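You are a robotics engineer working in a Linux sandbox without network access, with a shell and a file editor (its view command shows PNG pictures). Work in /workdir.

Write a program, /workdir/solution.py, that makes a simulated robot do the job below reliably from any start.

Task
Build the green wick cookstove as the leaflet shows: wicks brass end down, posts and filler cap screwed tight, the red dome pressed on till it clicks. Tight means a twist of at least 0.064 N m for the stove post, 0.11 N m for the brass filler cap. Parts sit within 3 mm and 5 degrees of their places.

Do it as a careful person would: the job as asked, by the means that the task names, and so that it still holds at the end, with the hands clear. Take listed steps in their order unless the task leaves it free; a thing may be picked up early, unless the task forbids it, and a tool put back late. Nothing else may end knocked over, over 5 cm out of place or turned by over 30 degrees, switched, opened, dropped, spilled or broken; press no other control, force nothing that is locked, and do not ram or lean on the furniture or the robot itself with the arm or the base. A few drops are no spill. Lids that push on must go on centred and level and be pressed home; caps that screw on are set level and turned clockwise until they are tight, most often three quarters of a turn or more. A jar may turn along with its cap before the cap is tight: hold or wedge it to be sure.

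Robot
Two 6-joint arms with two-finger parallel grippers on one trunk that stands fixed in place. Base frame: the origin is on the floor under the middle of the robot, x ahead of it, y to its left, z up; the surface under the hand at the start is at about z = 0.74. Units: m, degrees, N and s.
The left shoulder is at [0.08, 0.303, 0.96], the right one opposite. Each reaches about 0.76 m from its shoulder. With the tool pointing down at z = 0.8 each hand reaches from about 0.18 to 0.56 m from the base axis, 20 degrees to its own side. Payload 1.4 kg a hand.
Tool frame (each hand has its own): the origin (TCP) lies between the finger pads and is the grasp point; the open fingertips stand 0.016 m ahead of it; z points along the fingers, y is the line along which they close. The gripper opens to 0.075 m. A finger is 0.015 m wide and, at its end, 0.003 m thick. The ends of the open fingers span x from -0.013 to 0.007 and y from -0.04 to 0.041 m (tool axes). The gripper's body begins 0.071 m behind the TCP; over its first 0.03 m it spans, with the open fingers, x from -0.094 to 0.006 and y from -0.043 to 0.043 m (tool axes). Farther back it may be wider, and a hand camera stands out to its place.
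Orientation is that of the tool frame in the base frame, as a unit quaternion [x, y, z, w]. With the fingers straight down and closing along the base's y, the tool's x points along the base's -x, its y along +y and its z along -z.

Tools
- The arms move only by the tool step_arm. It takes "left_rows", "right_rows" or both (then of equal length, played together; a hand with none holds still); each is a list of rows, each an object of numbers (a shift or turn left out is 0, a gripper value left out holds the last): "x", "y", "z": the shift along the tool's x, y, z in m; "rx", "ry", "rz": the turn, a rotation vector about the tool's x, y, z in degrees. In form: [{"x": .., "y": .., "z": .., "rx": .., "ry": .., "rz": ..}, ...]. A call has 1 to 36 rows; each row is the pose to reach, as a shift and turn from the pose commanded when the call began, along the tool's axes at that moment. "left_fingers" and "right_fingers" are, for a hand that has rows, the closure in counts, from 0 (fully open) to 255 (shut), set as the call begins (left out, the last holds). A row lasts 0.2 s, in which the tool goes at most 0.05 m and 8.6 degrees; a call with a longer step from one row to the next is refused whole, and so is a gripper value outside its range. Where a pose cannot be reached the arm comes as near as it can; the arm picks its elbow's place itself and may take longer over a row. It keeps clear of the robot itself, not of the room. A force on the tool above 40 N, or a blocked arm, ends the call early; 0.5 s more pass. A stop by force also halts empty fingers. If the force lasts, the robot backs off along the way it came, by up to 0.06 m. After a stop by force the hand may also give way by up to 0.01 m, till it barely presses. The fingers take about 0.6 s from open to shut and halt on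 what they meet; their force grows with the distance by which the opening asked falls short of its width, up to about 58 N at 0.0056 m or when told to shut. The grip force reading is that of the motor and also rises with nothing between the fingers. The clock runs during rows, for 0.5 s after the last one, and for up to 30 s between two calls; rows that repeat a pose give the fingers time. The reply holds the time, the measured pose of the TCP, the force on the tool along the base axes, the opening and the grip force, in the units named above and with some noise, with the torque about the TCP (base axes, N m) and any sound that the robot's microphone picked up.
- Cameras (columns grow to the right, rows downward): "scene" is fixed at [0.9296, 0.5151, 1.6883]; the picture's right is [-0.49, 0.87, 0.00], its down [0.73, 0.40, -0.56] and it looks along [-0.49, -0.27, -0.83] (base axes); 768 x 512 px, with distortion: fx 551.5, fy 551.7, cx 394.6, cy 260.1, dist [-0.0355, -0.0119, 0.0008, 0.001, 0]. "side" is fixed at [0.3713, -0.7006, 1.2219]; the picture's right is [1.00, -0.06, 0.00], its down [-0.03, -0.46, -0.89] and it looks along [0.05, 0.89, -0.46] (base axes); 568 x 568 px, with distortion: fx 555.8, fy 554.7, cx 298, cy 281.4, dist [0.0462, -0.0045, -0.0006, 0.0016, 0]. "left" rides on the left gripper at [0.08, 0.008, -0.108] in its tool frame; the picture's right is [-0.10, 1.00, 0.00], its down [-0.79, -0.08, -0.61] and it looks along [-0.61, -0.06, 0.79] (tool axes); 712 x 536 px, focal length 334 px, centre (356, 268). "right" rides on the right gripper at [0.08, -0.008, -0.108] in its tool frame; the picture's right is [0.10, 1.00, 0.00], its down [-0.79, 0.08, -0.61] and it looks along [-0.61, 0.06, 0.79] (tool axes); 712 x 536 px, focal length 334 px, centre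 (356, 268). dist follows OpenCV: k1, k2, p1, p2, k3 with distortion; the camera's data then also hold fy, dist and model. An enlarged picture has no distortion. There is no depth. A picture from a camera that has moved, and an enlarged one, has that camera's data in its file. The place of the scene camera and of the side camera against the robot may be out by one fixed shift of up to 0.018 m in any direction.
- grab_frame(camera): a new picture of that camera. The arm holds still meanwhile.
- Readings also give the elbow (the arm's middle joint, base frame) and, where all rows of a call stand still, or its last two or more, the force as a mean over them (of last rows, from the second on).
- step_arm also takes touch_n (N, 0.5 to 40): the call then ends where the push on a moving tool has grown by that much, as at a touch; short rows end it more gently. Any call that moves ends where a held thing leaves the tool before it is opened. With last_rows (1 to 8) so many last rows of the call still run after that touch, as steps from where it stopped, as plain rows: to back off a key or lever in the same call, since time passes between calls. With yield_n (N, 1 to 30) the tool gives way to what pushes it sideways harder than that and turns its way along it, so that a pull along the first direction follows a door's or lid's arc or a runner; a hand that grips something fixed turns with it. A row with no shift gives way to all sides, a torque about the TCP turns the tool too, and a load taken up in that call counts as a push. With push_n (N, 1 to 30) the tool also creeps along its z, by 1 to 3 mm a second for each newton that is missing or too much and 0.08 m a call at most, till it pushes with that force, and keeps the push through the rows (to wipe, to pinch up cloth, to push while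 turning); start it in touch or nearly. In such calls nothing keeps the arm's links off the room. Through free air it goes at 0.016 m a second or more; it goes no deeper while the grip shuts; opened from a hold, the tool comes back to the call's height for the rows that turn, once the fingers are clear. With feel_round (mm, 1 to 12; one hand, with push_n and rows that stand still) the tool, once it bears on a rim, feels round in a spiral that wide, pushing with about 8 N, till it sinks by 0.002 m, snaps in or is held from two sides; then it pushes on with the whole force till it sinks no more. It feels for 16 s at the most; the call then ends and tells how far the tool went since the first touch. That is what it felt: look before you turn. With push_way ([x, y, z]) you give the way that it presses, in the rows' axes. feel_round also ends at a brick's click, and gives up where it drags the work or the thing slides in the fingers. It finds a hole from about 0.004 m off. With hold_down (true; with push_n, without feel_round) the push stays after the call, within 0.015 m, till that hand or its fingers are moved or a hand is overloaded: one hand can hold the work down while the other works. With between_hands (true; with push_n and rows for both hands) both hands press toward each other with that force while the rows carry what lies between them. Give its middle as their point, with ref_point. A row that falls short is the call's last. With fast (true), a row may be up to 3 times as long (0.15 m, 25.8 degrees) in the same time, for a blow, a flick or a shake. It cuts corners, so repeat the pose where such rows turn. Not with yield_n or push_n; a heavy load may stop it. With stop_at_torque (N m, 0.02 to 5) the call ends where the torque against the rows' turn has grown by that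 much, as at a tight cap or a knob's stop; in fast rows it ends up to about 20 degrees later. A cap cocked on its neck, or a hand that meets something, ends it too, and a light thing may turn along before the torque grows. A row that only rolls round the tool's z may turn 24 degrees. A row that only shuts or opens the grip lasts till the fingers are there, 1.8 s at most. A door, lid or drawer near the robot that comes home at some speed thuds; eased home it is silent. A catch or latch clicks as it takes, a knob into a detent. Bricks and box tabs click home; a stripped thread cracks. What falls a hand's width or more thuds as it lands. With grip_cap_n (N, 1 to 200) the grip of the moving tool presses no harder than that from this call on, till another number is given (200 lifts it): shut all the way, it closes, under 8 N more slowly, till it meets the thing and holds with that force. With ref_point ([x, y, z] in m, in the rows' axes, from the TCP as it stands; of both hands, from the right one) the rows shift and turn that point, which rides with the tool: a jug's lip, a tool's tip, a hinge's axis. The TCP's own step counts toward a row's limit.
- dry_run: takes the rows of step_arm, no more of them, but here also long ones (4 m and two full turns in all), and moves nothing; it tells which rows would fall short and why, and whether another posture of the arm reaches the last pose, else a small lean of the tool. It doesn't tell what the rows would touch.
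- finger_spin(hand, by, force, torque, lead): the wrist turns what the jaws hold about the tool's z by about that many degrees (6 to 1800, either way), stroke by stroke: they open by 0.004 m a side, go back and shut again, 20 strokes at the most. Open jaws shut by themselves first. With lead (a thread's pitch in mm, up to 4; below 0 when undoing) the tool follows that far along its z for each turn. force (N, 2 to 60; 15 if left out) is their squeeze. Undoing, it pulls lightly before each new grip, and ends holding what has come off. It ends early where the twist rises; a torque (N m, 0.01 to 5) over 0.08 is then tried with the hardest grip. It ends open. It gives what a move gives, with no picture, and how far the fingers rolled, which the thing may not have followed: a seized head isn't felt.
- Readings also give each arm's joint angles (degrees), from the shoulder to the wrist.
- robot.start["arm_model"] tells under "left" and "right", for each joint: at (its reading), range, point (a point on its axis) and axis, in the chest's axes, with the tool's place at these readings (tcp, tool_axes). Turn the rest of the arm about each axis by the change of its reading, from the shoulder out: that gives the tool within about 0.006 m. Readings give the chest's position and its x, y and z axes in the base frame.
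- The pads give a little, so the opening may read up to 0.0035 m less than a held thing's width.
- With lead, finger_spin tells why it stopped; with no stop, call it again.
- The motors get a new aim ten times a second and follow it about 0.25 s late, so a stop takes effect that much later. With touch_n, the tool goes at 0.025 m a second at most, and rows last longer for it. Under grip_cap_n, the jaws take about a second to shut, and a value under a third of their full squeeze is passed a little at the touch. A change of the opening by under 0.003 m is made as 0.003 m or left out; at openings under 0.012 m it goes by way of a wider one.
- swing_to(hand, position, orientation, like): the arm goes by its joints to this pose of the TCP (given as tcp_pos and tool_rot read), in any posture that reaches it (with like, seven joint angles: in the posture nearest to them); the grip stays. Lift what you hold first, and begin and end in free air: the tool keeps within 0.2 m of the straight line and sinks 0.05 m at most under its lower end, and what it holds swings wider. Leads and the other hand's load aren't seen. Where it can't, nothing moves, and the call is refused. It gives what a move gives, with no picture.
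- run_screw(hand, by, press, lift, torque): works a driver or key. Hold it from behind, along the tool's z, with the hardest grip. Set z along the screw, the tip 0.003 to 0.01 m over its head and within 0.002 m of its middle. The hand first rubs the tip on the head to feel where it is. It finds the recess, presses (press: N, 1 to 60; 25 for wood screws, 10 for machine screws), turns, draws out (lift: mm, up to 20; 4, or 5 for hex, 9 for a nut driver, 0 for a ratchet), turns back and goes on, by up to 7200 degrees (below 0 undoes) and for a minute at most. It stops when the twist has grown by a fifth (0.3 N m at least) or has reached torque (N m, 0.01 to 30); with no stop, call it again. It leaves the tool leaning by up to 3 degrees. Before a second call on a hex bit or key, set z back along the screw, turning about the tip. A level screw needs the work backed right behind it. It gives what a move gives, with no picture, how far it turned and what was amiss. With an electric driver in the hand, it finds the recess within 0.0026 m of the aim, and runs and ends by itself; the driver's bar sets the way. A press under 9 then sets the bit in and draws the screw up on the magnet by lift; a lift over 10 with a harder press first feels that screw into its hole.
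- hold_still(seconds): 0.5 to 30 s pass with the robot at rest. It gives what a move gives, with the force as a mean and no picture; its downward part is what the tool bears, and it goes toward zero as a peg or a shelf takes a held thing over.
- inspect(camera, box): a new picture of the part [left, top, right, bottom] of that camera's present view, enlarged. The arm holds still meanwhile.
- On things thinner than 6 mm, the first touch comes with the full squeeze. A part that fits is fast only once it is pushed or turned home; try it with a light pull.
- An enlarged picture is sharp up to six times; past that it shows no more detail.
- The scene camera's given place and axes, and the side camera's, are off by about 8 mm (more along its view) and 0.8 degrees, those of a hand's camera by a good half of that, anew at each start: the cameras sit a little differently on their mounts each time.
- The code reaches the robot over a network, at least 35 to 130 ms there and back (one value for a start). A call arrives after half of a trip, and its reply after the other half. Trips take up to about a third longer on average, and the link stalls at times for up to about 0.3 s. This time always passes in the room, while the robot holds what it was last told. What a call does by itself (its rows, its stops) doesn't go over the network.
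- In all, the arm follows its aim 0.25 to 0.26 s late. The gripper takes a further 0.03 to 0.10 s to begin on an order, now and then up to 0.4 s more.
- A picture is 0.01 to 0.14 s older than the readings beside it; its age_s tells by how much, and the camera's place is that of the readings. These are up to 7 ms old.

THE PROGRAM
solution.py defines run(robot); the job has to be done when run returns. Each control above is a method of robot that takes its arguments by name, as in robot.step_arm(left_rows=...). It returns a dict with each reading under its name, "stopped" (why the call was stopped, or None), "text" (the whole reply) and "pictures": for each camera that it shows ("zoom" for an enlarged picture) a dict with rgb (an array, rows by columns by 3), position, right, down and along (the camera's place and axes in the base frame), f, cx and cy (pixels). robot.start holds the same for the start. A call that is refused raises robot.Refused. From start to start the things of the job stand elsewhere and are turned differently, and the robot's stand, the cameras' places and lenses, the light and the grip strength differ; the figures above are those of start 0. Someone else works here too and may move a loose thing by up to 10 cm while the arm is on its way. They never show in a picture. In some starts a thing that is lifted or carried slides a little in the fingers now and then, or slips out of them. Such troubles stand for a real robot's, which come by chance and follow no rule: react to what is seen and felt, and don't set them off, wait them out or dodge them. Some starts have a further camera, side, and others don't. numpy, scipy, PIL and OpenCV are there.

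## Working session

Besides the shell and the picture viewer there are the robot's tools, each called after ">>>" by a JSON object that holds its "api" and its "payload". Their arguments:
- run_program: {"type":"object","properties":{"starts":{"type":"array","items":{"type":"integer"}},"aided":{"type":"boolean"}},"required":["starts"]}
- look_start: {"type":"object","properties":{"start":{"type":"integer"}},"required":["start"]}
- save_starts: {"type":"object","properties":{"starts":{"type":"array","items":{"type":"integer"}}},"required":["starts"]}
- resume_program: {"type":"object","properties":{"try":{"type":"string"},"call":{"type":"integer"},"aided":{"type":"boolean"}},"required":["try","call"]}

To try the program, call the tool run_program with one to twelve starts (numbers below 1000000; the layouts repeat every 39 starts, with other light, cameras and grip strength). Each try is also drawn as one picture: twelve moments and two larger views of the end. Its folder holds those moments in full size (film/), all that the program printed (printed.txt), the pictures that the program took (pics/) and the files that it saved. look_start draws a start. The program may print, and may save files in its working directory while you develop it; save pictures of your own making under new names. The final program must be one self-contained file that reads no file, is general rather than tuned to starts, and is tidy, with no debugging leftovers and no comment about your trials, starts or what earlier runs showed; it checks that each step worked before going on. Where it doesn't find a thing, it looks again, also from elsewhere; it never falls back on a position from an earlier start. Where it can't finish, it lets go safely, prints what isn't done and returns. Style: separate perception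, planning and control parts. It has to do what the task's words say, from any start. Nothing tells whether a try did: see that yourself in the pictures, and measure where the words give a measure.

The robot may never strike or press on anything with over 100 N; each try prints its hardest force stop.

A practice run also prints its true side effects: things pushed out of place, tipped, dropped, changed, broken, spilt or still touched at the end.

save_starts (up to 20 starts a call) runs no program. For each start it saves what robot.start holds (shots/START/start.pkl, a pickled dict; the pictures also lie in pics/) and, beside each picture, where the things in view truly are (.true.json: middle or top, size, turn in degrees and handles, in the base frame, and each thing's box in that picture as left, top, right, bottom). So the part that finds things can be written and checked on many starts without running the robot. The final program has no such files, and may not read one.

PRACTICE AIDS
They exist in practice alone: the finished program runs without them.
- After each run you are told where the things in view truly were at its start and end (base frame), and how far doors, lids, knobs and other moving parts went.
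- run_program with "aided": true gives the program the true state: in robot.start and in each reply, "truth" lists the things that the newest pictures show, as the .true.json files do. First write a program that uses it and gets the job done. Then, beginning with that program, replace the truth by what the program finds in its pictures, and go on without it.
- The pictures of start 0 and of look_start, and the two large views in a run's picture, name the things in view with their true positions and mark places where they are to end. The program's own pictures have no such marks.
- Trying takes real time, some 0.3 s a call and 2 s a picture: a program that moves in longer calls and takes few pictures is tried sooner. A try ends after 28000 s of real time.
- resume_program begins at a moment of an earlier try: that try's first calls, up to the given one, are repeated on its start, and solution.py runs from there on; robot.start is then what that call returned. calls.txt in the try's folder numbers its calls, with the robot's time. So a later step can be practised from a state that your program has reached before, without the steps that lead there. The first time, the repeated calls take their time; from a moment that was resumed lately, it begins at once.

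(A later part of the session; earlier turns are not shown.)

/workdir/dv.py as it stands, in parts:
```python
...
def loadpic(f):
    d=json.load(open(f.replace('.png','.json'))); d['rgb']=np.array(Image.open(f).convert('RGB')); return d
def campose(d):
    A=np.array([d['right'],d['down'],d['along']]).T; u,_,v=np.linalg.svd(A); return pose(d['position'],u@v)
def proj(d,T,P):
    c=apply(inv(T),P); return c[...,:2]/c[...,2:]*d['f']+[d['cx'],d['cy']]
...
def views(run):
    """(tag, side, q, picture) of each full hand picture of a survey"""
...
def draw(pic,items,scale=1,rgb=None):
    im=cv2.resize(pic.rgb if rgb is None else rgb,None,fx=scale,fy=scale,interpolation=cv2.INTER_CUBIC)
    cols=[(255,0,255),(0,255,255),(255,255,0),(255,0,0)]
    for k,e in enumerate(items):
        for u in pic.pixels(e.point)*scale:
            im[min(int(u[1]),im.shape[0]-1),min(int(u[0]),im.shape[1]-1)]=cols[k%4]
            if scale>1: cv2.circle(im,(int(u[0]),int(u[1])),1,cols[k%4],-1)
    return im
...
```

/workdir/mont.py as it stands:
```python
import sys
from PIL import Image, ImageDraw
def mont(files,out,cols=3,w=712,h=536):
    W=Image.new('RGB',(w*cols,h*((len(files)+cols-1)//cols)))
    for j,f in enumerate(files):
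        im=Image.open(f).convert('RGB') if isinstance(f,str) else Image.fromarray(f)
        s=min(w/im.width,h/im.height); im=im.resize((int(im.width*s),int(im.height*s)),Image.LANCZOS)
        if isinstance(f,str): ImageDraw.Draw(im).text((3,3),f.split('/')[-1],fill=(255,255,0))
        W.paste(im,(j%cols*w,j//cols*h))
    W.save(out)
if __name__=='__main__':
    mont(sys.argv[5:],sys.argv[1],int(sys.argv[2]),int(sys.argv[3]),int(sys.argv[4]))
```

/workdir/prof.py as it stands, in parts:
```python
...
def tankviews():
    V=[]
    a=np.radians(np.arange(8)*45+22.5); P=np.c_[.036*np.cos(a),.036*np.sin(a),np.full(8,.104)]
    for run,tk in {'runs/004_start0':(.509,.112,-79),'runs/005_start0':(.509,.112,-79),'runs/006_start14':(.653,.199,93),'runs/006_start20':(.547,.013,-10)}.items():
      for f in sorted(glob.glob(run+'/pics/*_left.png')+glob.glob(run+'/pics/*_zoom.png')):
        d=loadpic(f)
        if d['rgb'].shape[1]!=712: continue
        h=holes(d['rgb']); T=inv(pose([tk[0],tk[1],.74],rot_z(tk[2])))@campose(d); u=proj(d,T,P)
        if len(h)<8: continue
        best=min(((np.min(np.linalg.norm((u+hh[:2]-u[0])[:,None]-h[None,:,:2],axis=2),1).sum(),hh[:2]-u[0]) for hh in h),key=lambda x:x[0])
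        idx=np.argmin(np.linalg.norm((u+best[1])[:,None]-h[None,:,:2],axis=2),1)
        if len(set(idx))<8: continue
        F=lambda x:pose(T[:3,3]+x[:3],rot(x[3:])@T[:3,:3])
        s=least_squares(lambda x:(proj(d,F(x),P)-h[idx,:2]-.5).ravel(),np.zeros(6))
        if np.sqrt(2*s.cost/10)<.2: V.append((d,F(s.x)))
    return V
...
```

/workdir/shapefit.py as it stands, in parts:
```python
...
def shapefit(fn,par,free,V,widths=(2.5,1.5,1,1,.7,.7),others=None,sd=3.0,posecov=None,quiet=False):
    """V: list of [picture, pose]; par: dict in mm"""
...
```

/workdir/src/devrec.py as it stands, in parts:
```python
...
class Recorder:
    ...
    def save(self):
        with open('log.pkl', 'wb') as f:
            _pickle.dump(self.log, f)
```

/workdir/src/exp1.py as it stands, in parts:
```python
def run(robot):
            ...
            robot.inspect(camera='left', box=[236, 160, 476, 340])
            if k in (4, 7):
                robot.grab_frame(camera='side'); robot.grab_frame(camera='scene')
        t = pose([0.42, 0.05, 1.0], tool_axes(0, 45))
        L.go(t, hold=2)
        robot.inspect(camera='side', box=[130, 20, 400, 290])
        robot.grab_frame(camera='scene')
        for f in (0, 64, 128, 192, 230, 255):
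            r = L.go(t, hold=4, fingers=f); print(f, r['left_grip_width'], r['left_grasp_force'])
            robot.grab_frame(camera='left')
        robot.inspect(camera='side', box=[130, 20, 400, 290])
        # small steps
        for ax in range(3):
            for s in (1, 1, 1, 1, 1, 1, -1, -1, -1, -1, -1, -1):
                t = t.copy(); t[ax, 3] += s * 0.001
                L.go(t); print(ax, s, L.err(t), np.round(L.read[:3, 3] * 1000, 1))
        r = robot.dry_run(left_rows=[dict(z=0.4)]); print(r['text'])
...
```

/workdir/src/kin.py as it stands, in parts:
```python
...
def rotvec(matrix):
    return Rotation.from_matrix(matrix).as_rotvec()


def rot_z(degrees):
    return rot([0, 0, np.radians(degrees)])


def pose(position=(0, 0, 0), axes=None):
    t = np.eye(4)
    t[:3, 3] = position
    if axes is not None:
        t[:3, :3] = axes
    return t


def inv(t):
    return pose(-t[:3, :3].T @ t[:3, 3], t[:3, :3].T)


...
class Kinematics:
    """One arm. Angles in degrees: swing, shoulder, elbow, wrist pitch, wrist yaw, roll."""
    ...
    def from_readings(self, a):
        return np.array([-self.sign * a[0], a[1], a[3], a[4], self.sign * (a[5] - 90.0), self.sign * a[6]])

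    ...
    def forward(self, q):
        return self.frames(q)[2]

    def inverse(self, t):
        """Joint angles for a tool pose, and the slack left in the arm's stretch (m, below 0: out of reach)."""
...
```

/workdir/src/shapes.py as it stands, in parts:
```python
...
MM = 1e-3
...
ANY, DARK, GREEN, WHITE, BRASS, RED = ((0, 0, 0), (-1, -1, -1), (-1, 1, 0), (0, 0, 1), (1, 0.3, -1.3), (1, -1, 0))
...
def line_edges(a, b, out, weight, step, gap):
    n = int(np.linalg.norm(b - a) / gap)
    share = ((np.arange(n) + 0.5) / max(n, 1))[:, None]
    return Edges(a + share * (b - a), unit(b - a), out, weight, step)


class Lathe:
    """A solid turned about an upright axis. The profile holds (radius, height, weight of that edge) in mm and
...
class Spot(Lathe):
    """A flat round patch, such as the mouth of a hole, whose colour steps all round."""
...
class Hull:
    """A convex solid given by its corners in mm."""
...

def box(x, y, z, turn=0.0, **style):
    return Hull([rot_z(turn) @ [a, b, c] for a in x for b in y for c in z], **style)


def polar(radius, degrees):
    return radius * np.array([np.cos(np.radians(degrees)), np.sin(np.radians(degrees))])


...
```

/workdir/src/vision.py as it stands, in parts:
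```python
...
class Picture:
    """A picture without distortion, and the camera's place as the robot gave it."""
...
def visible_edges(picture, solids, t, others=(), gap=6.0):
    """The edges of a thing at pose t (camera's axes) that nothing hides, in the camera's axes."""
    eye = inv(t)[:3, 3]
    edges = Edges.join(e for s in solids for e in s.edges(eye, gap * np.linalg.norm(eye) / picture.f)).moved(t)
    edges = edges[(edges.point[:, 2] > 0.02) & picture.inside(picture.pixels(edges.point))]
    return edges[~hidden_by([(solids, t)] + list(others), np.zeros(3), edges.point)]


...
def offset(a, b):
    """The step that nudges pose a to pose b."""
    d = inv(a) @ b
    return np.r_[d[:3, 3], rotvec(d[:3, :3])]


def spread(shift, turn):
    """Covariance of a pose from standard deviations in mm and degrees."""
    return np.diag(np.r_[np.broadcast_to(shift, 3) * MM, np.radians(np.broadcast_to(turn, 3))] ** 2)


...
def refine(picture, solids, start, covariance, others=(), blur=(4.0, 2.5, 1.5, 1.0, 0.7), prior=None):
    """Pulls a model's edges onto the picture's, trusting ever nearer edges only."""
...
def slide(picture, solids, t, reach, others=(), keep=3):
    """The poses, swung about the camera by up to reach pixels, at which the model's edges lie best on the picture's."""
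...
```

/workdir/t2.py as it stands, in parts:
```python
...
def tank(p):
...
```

View /workdir/v/a.png

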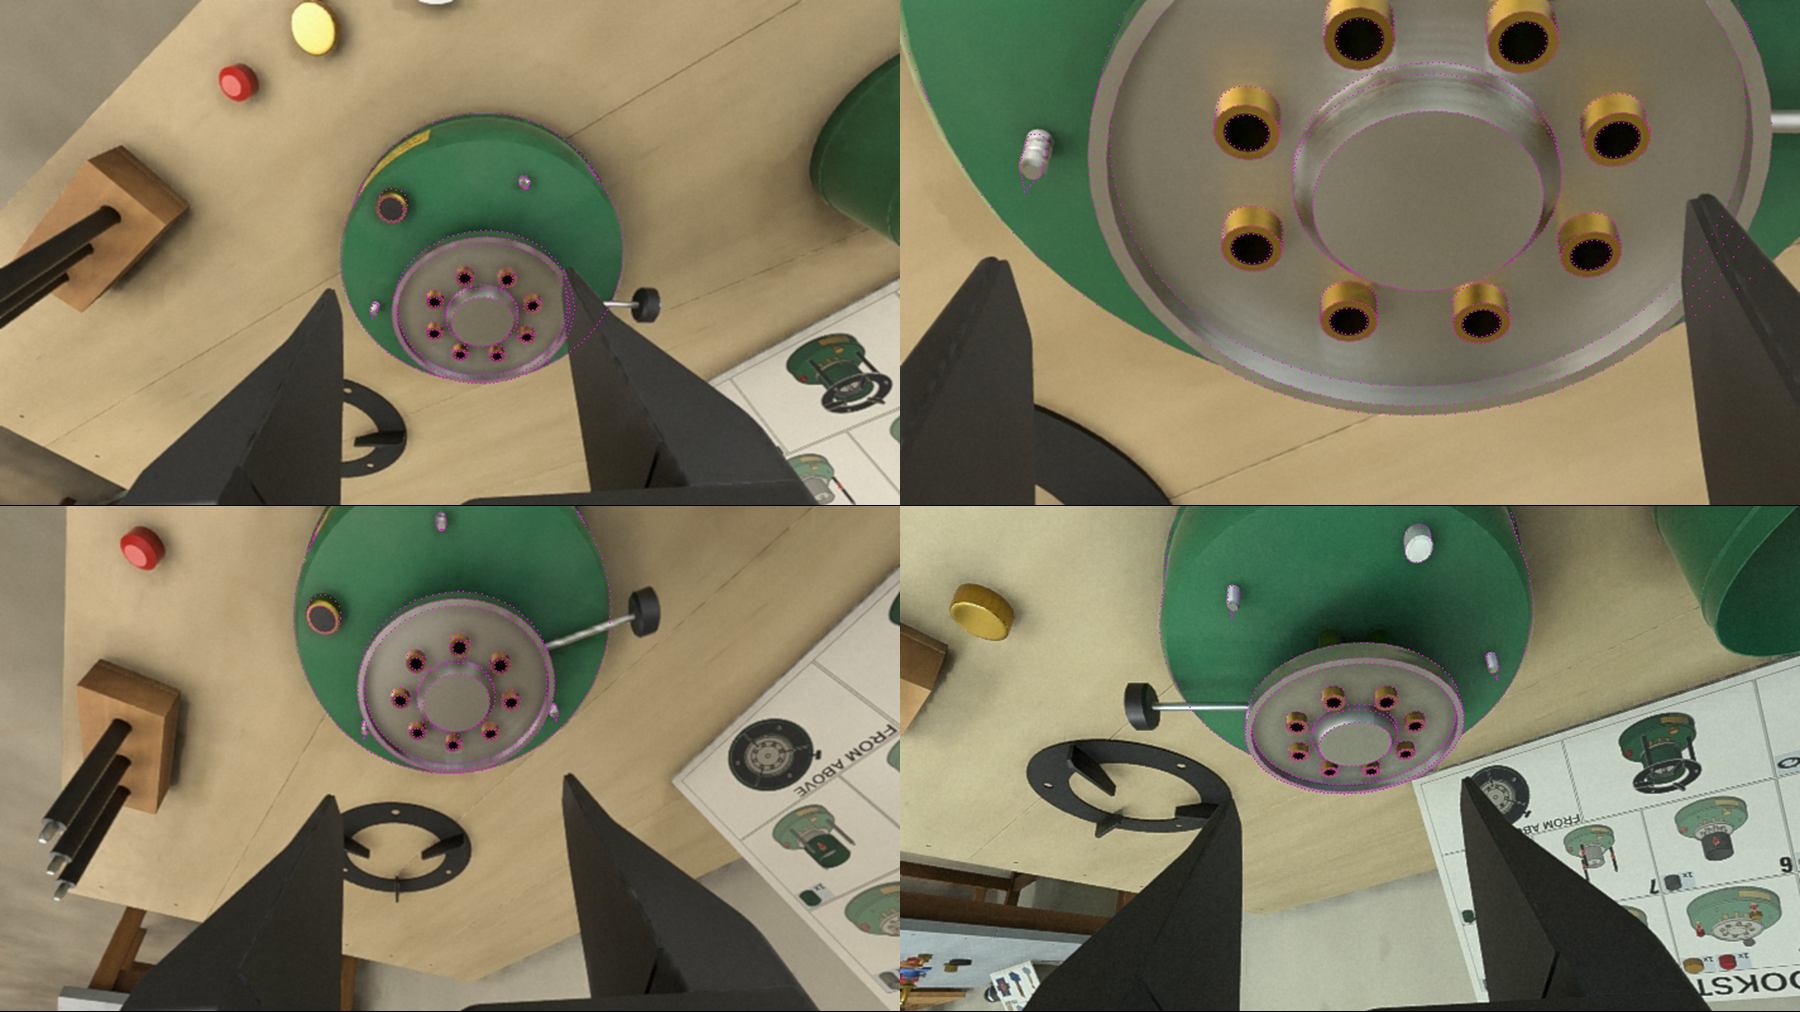

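```bash
cd /workdir; cat > t3.py <<'E'
from dv import *
V=[v for v in views('runs/005_start0') if v['tag'] and v['tag'][0]=='gripper']
K=Kinematics('left'); ims=[]
for v in V:
    if v['cam']!='side': continue
    d=loadpic(v['file']); T=inv(K.forward(K.from_readings(v['r']['left_joint angles'])))@campose(d)
    w=v['r']['left_grip_width']; print(v['file'],w,T[:3,3])
    if len(ims)>=1 and w>0.01: continue
    xs=np.arange(.12,-.12,-.0003); zs=np.arange(-.19,.04,.0003); X,Z=np.meshgrid(xs,zs)
    u=proj(d,T,np.stack([X,0*X-w/2,Z],-1)); im=cv2.remap(d['rgb'],(u-.5).astype(np.float32),None,cv2.INTER_CUBIC)
    im=((im/255.)**.55*255).astype(np.uint8)
    for g in range(-120,121,20):
        x=int((.12-g/1000)/.0003); cv2.line(im,(x,0),(x,999),(255,0,0),1); cv2.putText(im,str(g),(x+2,12),0,.4,(255,255,0))
    for g in range(-180,41,20):
        y=int((g/1000+.19)/.0003); cv2.line(im,(0,y),(999,y),(255,0,0),1); cv2.putText(im,str(g),(2,y-2),0,.4,(255,255,0))
    ims.append(im)
Image.fromarray(np.hstack(ims)).save('v/a.png')
E
python3 t3.py; P=runs/005_start0/pics; python3 - <<'E'
from PIL import Image; import numpy as np
P='/workdir/runs/005_start0/pics/'
Image.fromarray(np.hstack([((np.array(Image.open(P+f).convert('RGB'))/255.)**.5*255).astype(np.uint8) for f in('111_zoom.png','114_zoom.png')])).save('/workdir/v/b.png')
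E
cat $P/111_zoom.json
```

```text
runs/005_start0/pics/110_zoom.png 0.0752 [-0.0635 -0.7022 -0.1873]
runs/005_start0/pics/113_zoom.png 0.0 [-0.0617 -0.7012 -0.1877]
runs/005_start0/pics/117_zoom.png 0.0748 [-0.308  -0.6451 -0.1558]
{"position": [0.2812, 0.0078, 1.0814], "right": [0.0898, 0.9952, 0.037], "down": [0.4237, -0.0718, 0.903], "along": [0.9014, -0.0654, -0.4281], "f": 849.0, "cx": 356.0, "cy": 275.6, "age_s": 0.037}
```

View /workdir/v/a.png

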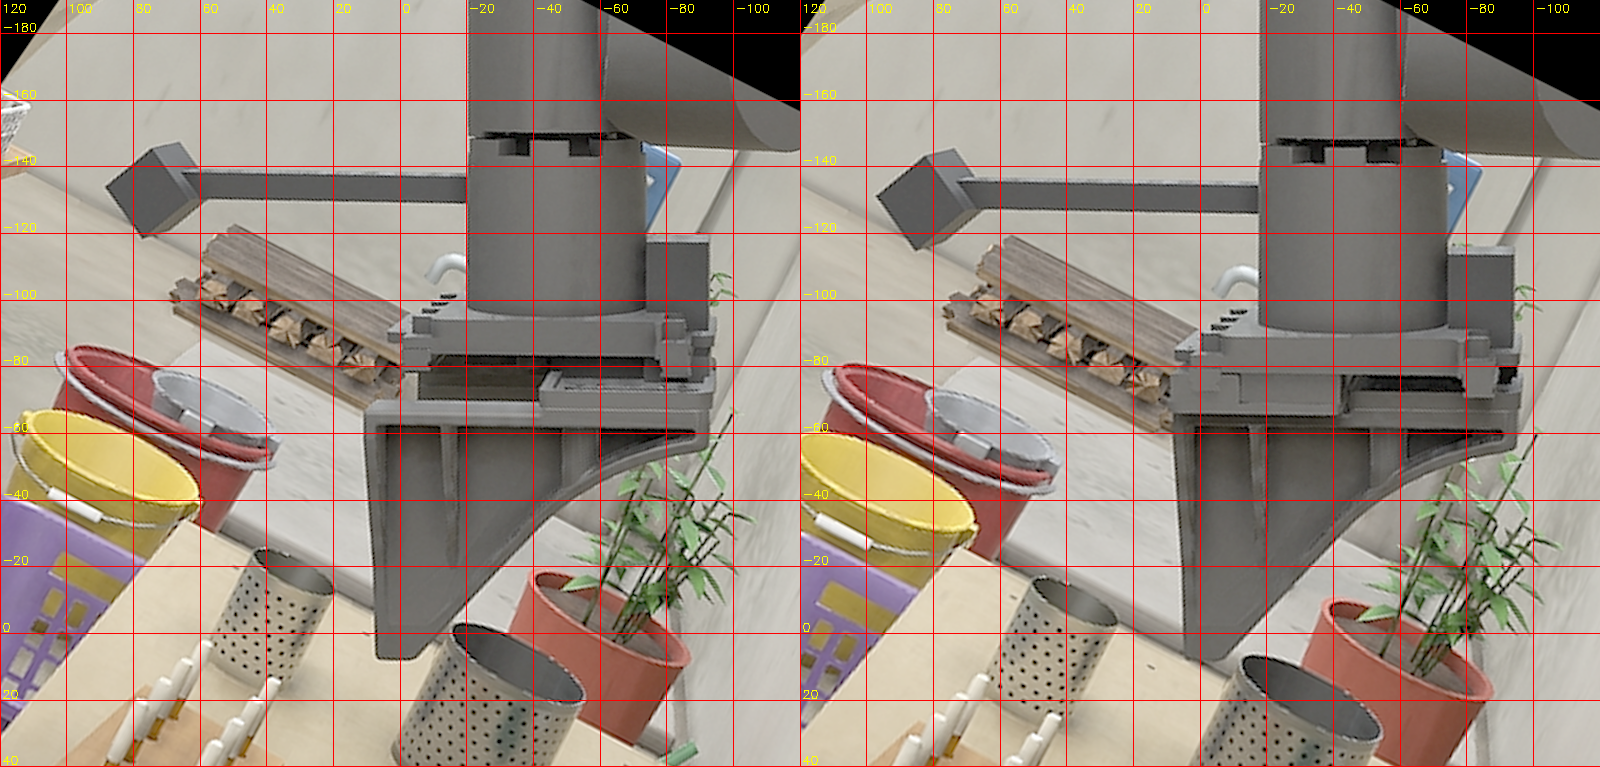

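View /workdir/v/b.png

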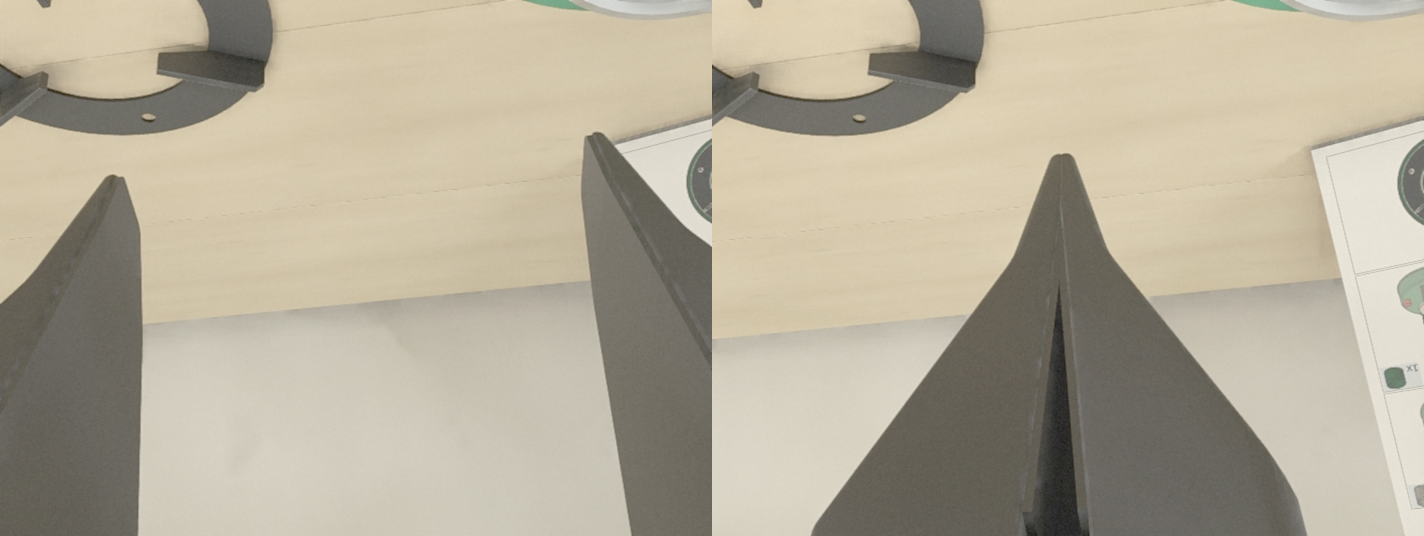

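```bash
cd /workdir; cat > t4.py <<'E'
from shapefit import *
def mount(side):
    s=1 if side=='left' else -1
    M=[]
    for i in range(39):
        st=pickle.load(open(f'shots/{i}/start.pkl','rb')); K=Kinematics(side)
        M.append(inv(K.forward(K.from_readings(st['arm_model'][side]['at'])))@campose(st['pictures'][side]))
    return pose(np.mean([m[:3,3] for m in M],0),Rotation.from_matrix([m[:3,:3] for m in M]).mean().as_matrix())
def hand(p,w=75):
    p=type('P',(),p); out=[]
    for s in (1,-1):
        f=lambda pts:[(x,s*(y+w/2),z) for x,y,z in pts]
        knee=[(p.xk,0,p.z1),(p.xk,p.t1,p.z1),(p.x2,0,p.z1),(p.x2,.5*p.t1,p.z1)]
        out.append(Hull(f([(p.x0,0,p.z0),(p.x0,p.t0,p.z0),(p.x1,0,p.z0),(p.x1,p.t0,p.z0)]+knee),DARK))
        out.append(Hull(f(knee+[(p.xb,p.g,-50),(p.xb,p.t2,-50),(p.x3,p.g,-50),(p.x3,.5*p.t2,-50)]),DARK,.5))
    return out
if __name__=='__main__':
    V=[]
    for side in('left','right'):
        M=mount(side); print(side,M[:3,3],np.degrees(rotvec(M[:3,:3])),M[:3,:3].T)
        for i in range(39):
            st=pickle.load(open(f'shots/{i}/start.pkl','rb')); V.append([Picture(st['pictures'][side]),inv(M)])
    par=dict(x0=7,z0=16,t0=2.5,x1=-5,xk=7,z1=-10,t1=8,x2=-28,xb=7,g=3,t2=33,x3=-65)
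    for v in V:
        c=[refine(v[0],hand(par),t,spread(5,.5),prior=v[1]) for t in slide(v[0],hand(par),v[1],25,keep=2)]
        v.append(()); v.append(v[1]); v[1]=max(c,key=lambda f:f.score).pose
    pickle.dump(V,open('v/handV.pkl','wb'))
    mont([draw(v[0],[visible_edges(v[0],hand(par),v[1],gap=3)],2)[380:900,150:1350] for v in V[::20]],'v/a.png',2,900,390)
E
python3 t4.py
```

```text
left [ 0.0799  0.0079 -0.1074] [-28.4421 -31.3677  91.7811] [[-0.0977  0.9952 -0.    ]
 [-0.787  -0.0773 -0.6121]
 [-0.6092 -0.0598  0.7908]]
right [ 0.0799 -0.0077 -0.1079] [-30.5657 -27.7222  81.114 ] [[ 0.0972  0.9953 -0.    ]
 [-0.7871  0.0768 -0.6121]
 [-0.6092  0.0595  0.7908]]
```

View /workdir/v/a.png

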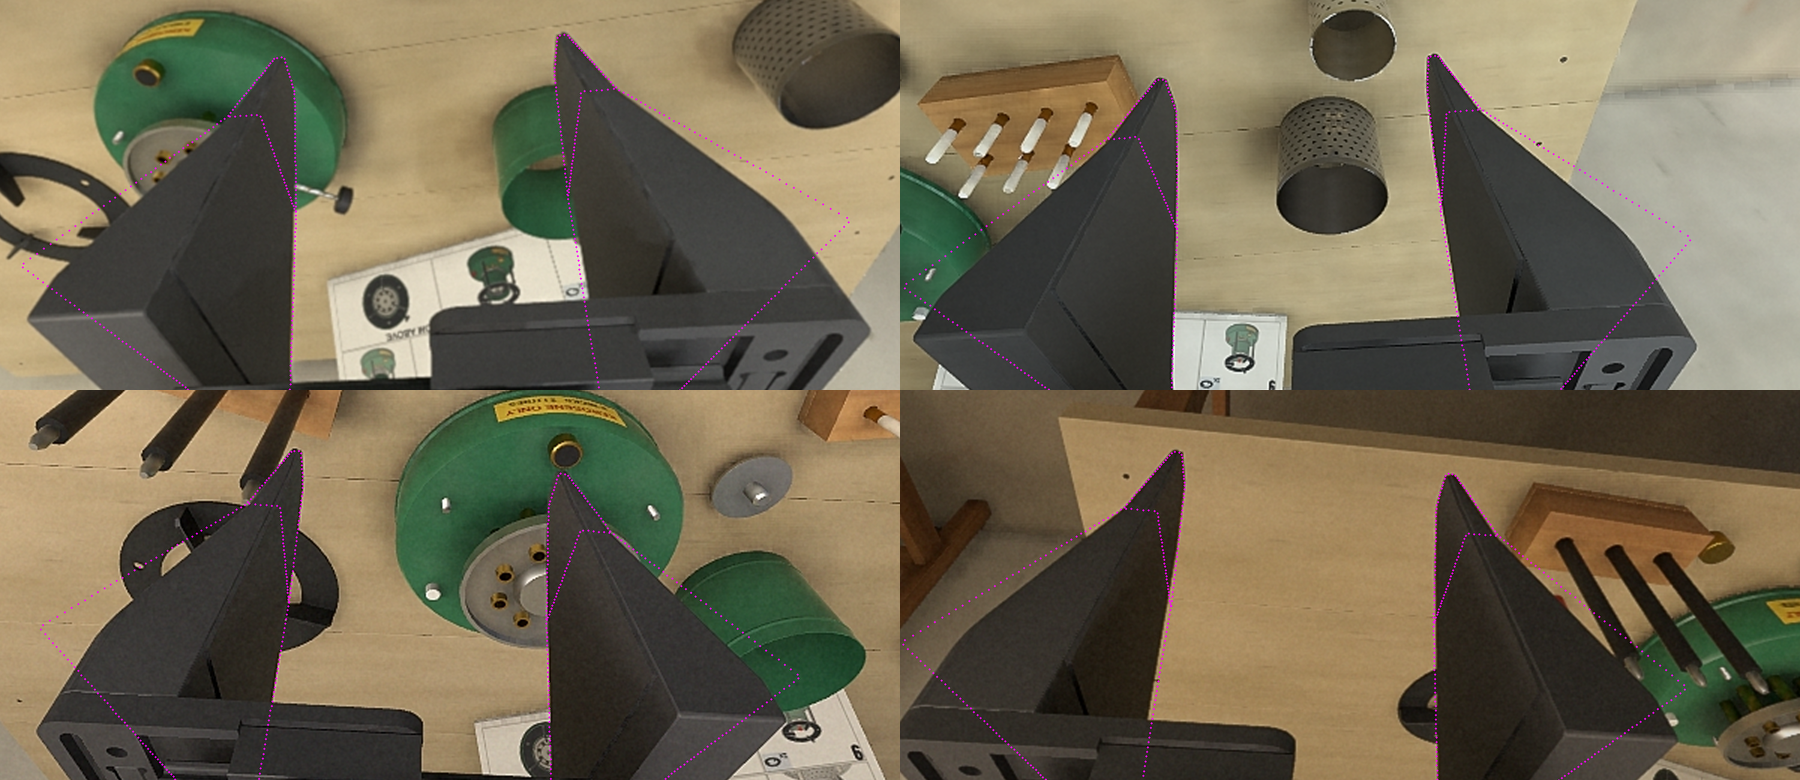

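```bash
cd /workdir; python3 - <<'E'
import re
s=open('src/shapes.py').read()
s=s.replace('''def box(x, y, z''','''class Wire:
    """A chain of straight outline edges (corners in mm) that hides nothing."""

    def __init__(self, corners, out, step):
        self.corners, self.out, self.step = np.array(corners, float) * MM, np.array(out, float), step

    def edges(self, eye, gap):
        return [line_edges(a, b, self.out, 1.0, self.step, gap / 2) for a, b in zip(self.corners, self.corners[1:])]

    def hides(self, eye, points):
        return np.zeros(len(points), bool)


def box(x, y, z''')
open('src/shapes.py','w').write(s)
E
cat > t5.py <<'E'
from shapefit import *
def hand(p,w=75):
    p=type('P',(),p); out=[]
    for s in (1,-1):
        f=lambda pts:[(x,s*(y+w/2),z) for x,y,z in pts]
        out.append(Wire(f([(p.x0,p.t0,p.z0-1),(p.x0,p.t1,p.z1),(p.x0,p.t2,-35)]),(0,s,0),DARK))
        out.append(Wire(f([(p.x0-1,0,p.z0),(p.x1,0,p.z0),(p.x2,0,p.z2),(p.x3,p.g,-25)]),(0,-s,0),DARK))
        out.append(Wire(f([(p.x0,0.2,p.zt),(p.x0,2,p.zt)]),(0,0,1),DARK))
    return out
V=pickle.load(open('v/handV.pkl','rb'))
par=dict(x0=7,z0=16,zt=16,t0=2.8,x1=-5,z1=-8,t1=7.5,x2=-14,z2=6,g=0,t2=21,x3=-42)
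import shapefit as sf
for it in range(3):
    W=[[v[0],v[1]] for v in V]
    par=shapefit(hand,par,['zt','t0','x1','z1','t1','x2','t2','x3'],W,widths=(2,1.5,1,.7,.7),posecov=spread(3,.2))
    for v,w in zip(V,W):
        v[1]=refine(v[0],hand(par),w[1],spread(5,.4),prior=v[3],blur=(1.5,1,.7,.7)).pose
    E=np.array([offset(v[3],v[1]) for v in V]); C=np.array([inv(v[1])[:3,3]-inv(v[3])[:3,3] for v in V])
    print('tcp shift mean',E.mean(0)[:3]*1e3,np.degrees(E.mean(0)[3:]),'sd',E.std(0)[:3]*1e3,np.degrees(E.std(0)[3:]),'cam',C.mean(0)*1e3,C.std(0)*1e3)
print(par)
mont([draw(v[0],[visible_edges(v[0],hand(par),v[1],gap=3)],3)[600:1000,500:1700] for v in V[::20]],'v/a.png',2,900,300)
from t4 import mount
M=mount('left')
L=views('runs/004_start0'); t=V[0][1]
for v in L[-7:-1]:
    p=Picture(loadpic(v['file'])); w=v['r']['left_grip_width']*1000
    if w>15:
        f=refine(p,hand(par,w),t,spread(5,.4),prior=inv(M)); print(w,f.score,offset(inv(M),f.pose)*[1e3,1e3,1e3,57,57,57])
E
python3 t5.py
```

```text
score 0.827 {'zt': (13.54, 0.11), 't0': (1.57, 0.05), 'x1': (-5.11, 0.09), 'z1': (-12.94, 0.11), 't1': (6.65, 0.04), 'x2': (-15.14, 0.07), 't2': (15.85, 0.07), 'x3': (-35.57, 0.07)}
tcp shift mean [ 0.4396 -0.0961 -0.8202] [ 0.0001 -0.103   0.0122] sd [3.6483 2.6429 3.9424] [0.2335 0.2809 0.2847] cam [-0.6598  0.0746  0.6622] [3.5199 2.5992 3.9814]
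score 0.835 {'zt': (13.24, 0.1), 't0': (1.41, 0.05), 'x1': (-5.22, 0.09), 'z1': (-13.27, 0.1), 't1': (6.59, 0.04), 'x2': (-15.24, 0.07), 't2': (15.63, 0.07), 'x3': (-35.69, 0.07)}
tcp shift mean [ 0.5818 -0.1027 -0.7578] [-0.0022 -0.122   0.0086] sd [3.6363 2.6536 3.9317] [0.2367 0.2773 0.2865] cam [-0.8378  0.0904  0.5721] [3.5091 2.6073 3.9693]
score 0.835 {'zt': (13.19, 0.1), 't0': (1.38, 0.05), 'x1': (-5.25, 0.09), 'z1': (-13.33, 0.1), 't1': (6.56, 0.04), 'x2': (-15.28, 0.07), 't2': (15.58, 0.07), 'x3': (-35.74, 0.07)}
tcp shift mean [ 0.6184 -0.0999 -0.7677] [-0.0039 -0.1393  0.0087] sd [3.6391 2.6536 3.9125] [0.2391 0.279  0.2837] cam [-0.9062  0.0909  0.5576] [3.507  2.6073 3.9501]
{'x0': 7, 'z0': 16, 'zt': np.float64(13.186999603307887), 't0': np.float64(1.3827011264409212), 'x1': np.float64(-5.252616821361597), 'z1': np.float64(-13.329041637247213), 't1': np.float64(6.564744258324364), 'x2': np.float64(-15.275483724708343), 'z2': 6, 'g': 0, 't2': np.float64(15.577530980498835), 'x3': np.float64(-35.735070121341934)}
75.2 0.9686559122508317 [ 6.1811  0.2383 -3.0107 -0.1108 -0.0585 -0.2913]
56.0 0.9536859076943318 [ 6.7393  0.3014 -3.9092 -0.0787 -0.1568 -0.2675]
36.8 0.9153868657397193 [ 7.7561  0.4687 -5.4685  0.0389 -0.2755 -0.0071]
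19.2 0.8717762864636968 [ 8.1556  0.5468 -5.6875  0.0125 -0.1863  0.4667]
```

View /workdir/v/a.png

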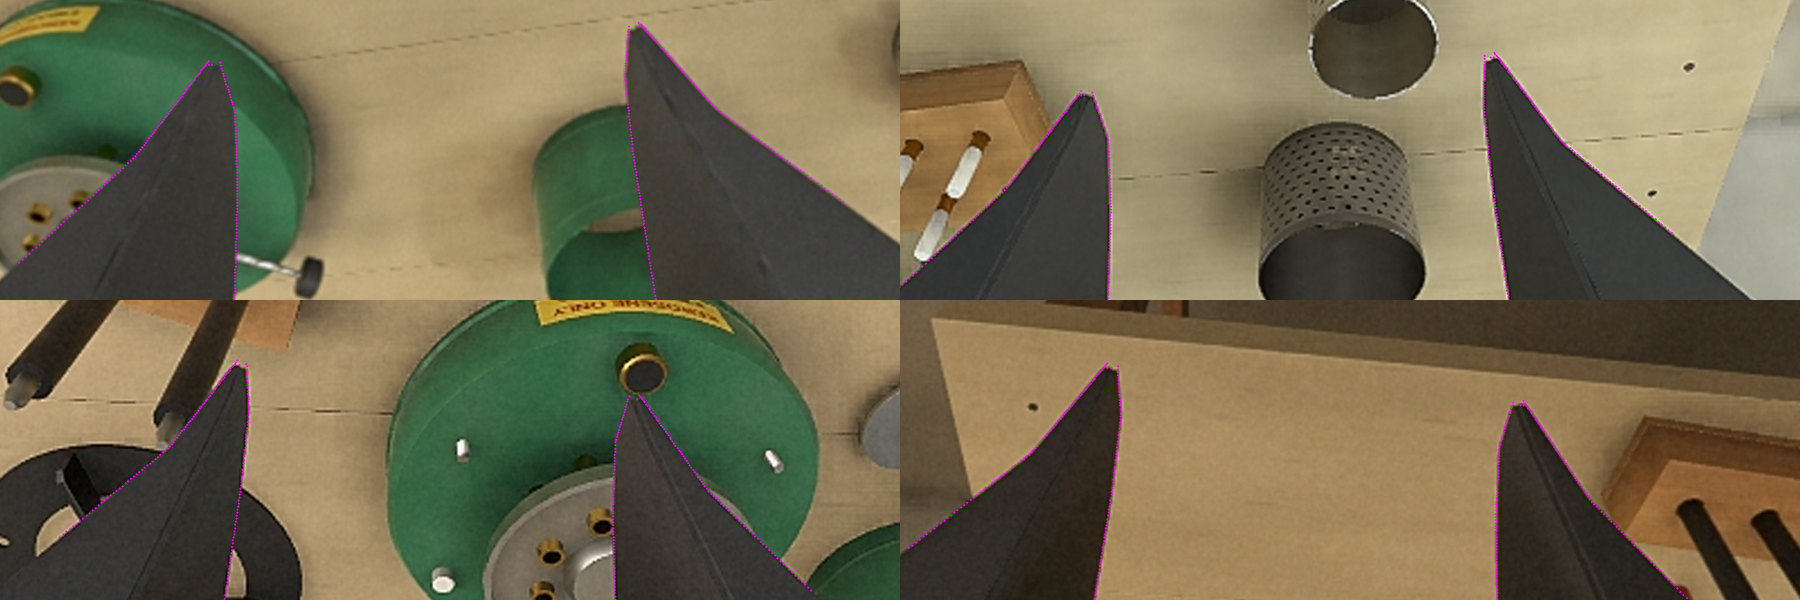

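```bash
cd /workdir; cat > t6.py <<'E'
from shapefit import *
from t2 import tank
def hand_solids(w):
    out=[box((-94,6),(-50,50),(-101,-66))]
    for s in (1,-1):
        f=lambda pts:[(x,s*(y+w/2),z) for x,y,z in pts]
        knee=[(8,-1,-13),(8,8,-13),(-28,-1,-13),(-28,5,-13)]
        out.append(Hull(f([(8,-1,18),(8,3,18),(-7,-1,18),(-7,3,18)]+knee)))
        out.append(Hull(f(knee+[(8,-1,-66),(8,34,-66),(-80,-1,-66),(-80,20,-66)])))
    return out
if __name__=='__main__':
  par,_=pickle.load(open('v/tankfit.pkl','rb'))
  par.update(stud=2.5,s1=66,stop=1.7,s2=67,peg=6,p1=64,ptop=5,p2=65,r2=100,sh2=57,lip1=6,body=112,n1=66,n2=67,ntop=9.3,neck=10)
  S=tank(par); H=hand_solids(75)
  runs={'runs/005_start0':(.509,.112,-79),'runs/006_start14':(.653,.199,93),'runs/006_start20':(.547,.013,-10)}
  out=[]; import time
  for run,tk in runs.items():
    st=pickle.load(open('shots/%s/start.pkl'%run.split('start')[1],'rb'))
    for side in ('left','right'):
      K=Kinematics(side); M=inv(K.forward(K.from_readings(st['arm_model'][side]['at'])))@campose(st['pictures'][side])
      V=[v for v in views(run) if v['tag'] and v['tag'][0]=='tank' and v['kind']==side]; sc=[]; t0=time.time()
      for v in V:
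        p=Picture(loadpic(v['file'])); t=inv(p.given)@pose([tk[0],tk[1],.74],rot_z(tk[2])); oth=[(H,inv(M))]
        c=[refine(p,S,s,spread(15,4),oth,blur=(6,4,3,2,1.5,1,.7)) for s in slide(p,S,t,45,oth,keep=2)]
        f=max(c,key=lambda f:f.score); sc.append(round(f.score,2))
        out.append(dict(run=run,side=side,tk=tk,M=M,file=v['file'],q=K.inverse(p.given@inv(M))[0],pose=f.pose,score=f.score,info=f.information,r=v['r']))
      print(run,side,np.array(sc),(time.time()-t0)/len(V))
  pickle.dump((par,out),open('v/survey.pkl','wb'))
E
python3 t6.py
```

```text
runs/005_start0 left [0.74 0.76 0.82 0.75 0.72 0.77 0.78 0.73 0.75 0.8  0.75 0.73 0.74 0.73 0.79 0.85 0.73 0.79 0.77 0.77 0.87 0.73] 0.3240334229035811
runs/005_start0 right [0.8  0.73 0.79 0.82 0.81 0.79 0.73 0.74 0.85 0.78 0.78 0.79] 0.34799546003341675
runs/006_start14 left [0.79 0.79 0.77 0.78 0.79 0.75 0.75 0.81 0.81 0.79 0.74 0.81 0.79 0.78 0.76 0.77 0.82 0.79 0.79 0.8  0.8  0.8 ] 0.3484880165620284
runs/006_start14 right [0.72 0.69 0.68 0.68 0.71 0.69 0.7  0.69 0.74 0.69 0.68 0.7 ] 0.33403833707173664
runs/006_start20 left [0.75 0.81 0.77 0.78 0.77 0.74 0.74 0.81 0.77 0.75 0.76 0.77 0.8  0.75 0.76 0.8  0.78 0.8  0.81 0.77 0.79 0.83] 0.3263605616309426
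runs/006_start20 right [0.77 0.72 0.75 0.73 0.8  0.78 0.83 0.76 0.74 0.77 0.74 0.82] 0.32043834527333576
```

```bash
cd /workdir; cat > t7.py <<'E'
from shapefit import *
from t6 import hand_solids
def tank(p):
    p=type('P',(),p)
    s=[Lathe([(0,0,0),(p.foot,0,-.3),(p.lip,p.lip0,-.5),(p.lip,p.lip1,-.5),(p.body,p.lip2,0),(p.body,p.sh0,-1),(p.r1,p.sh1,-1),(p.r2,p.sh2,-1),(0,p.sh2,0)],GREEN),
       Lathe([(0,p.t0,0),(p.rim,p.t0,1),(p.rim,p.t1,1),(p.rin,p.t1,1),(p.rin,p.fl,.5),(p.boss,p.fl,.3),(p.boss,p.b1,.3),(p.btop,p.b2,1),(0,p.b2,0)]),
       Lathe([(0,56,0),(42,56,0),(42,p.t0,0),(0,p.t0,0)],sides=0)]
    for k in range(8):
        at=polar(p.ring,22.5+45*k)
        s+=[Lathe([(0,p.fl,0),(p.tube,p.fl,.7),(p.tube,p.tt,1),(0,p.tt,0)],BRASS,at),Spot(p.hole,p.tt,DARK,at)]
    for a in (-30,90,210): s.append(Lathe([(0,p.s0,0),(p.stud,p.s0,1),(p.stud,p.s2-1,-1),(p.stud-1,p.s2,-1),(0,p.s2,0)],WHITE,polar(p.sr,a)))
    s.append(Lathe([(0,p.s0,0),(p.peg,p.s0,1),(p.peg,p.p2-1,-1),(p.peg-1,p.p2,-1),(0,p.p2,0)],WHITE,polar(p.pr,30)))
    s+=[Lathe([(0,p.s0,0),(p.neck,p.s0,.5),(p.neck,p.n2-.7,-1),(p.neck-.7,p.n2,-1),(0,p.n2,0)],BRASS,(0,-p.nr)),Spot(p.nin,p.n2,(-1,0,1),(0,-p.nr))]
    return s
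if __name__=='__main__':
    par,out=pickle.load(open('v/survey.pkl','rb')); H=hand_solids(75)
    par.update(s0=56,pr=93,lip=114,lip1=5,lip2=7,sh2=56)
    V=[[Picture(loadpic(o['file'])),o['pose'],[(H,inv(o['M']))]] for o in out[::3]]
    for i in (0,3,5,14,20,30):
        st=pickle.load(open(f'shots/{i}/start.pkl','rb'))
    V+=[[v[0],v[1]] for v in pickle.load(open('v/tankfit.pkl','rb'))[1] if v[0].f>400]
    free='lip foot lip0 lip1 body sh0 r1 sh1 r2 t0 rim t1 rin fl boss b1 btop tube tt hole s0 stud s2 sr peg p2 pr neck n2 nr nin'.split()
    par=shapefit(tank,par,free,V,widths=(1.5,1,1,.7,.7))
    pickle.dump(par,open('v/tankpar.pkl','wb'))
    mont([draw(v[0],[visible_edges(v[0],tank(par),v[1],v[2],gap=3)],2)[:560,200:1200] for v in [V[i] for i in (8,10,15,30)]],'v/a.png',2,900,506)
E
python3 t7.py
```

```text
score 0.763 {'lip': (114.84, 0.07), 'foot': (112.8, 0.13), 'lip0': (6.16, 0.37), 'lip1': (8.8, 0.27), 'body': (112.94, 0.04), 'sh0': (47.22, 0.12), 'r1': (109.27, 0.08), 'sh1': (54.36, 0.09), 'r2': (100.0, 3.0), 't0': (91.33, 0.03), 'rim': (64.42, 0.02), 't1': (100.86, 0.02), 'rin': (61.09, 0.02), 'fl': (94.93, 0.03), 'boss': (25.95, 0.03), 'b1': (98.7, 0.06), 'btop': (21.97, 0.02), 'tube': (6.0, 0.01), 'tt': (100.85, 0.02), 'hole': (3.93, 0.01), 's0': (55.0, 1.22), 'stud': (2.44, 0.03), 's2': (66.71, 0.07), 'sr': (88.45, 0.04), 'peg': (5.87, 0.06), 'p2': (64.05, 0.11), 'pr': (93.08, 0.07), 'neck': (10.26, 0.04), 'n2': (66.93, 0.06), 'nr': (93.09, 0.04), 'nin': (8.24, 0.04)}
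```

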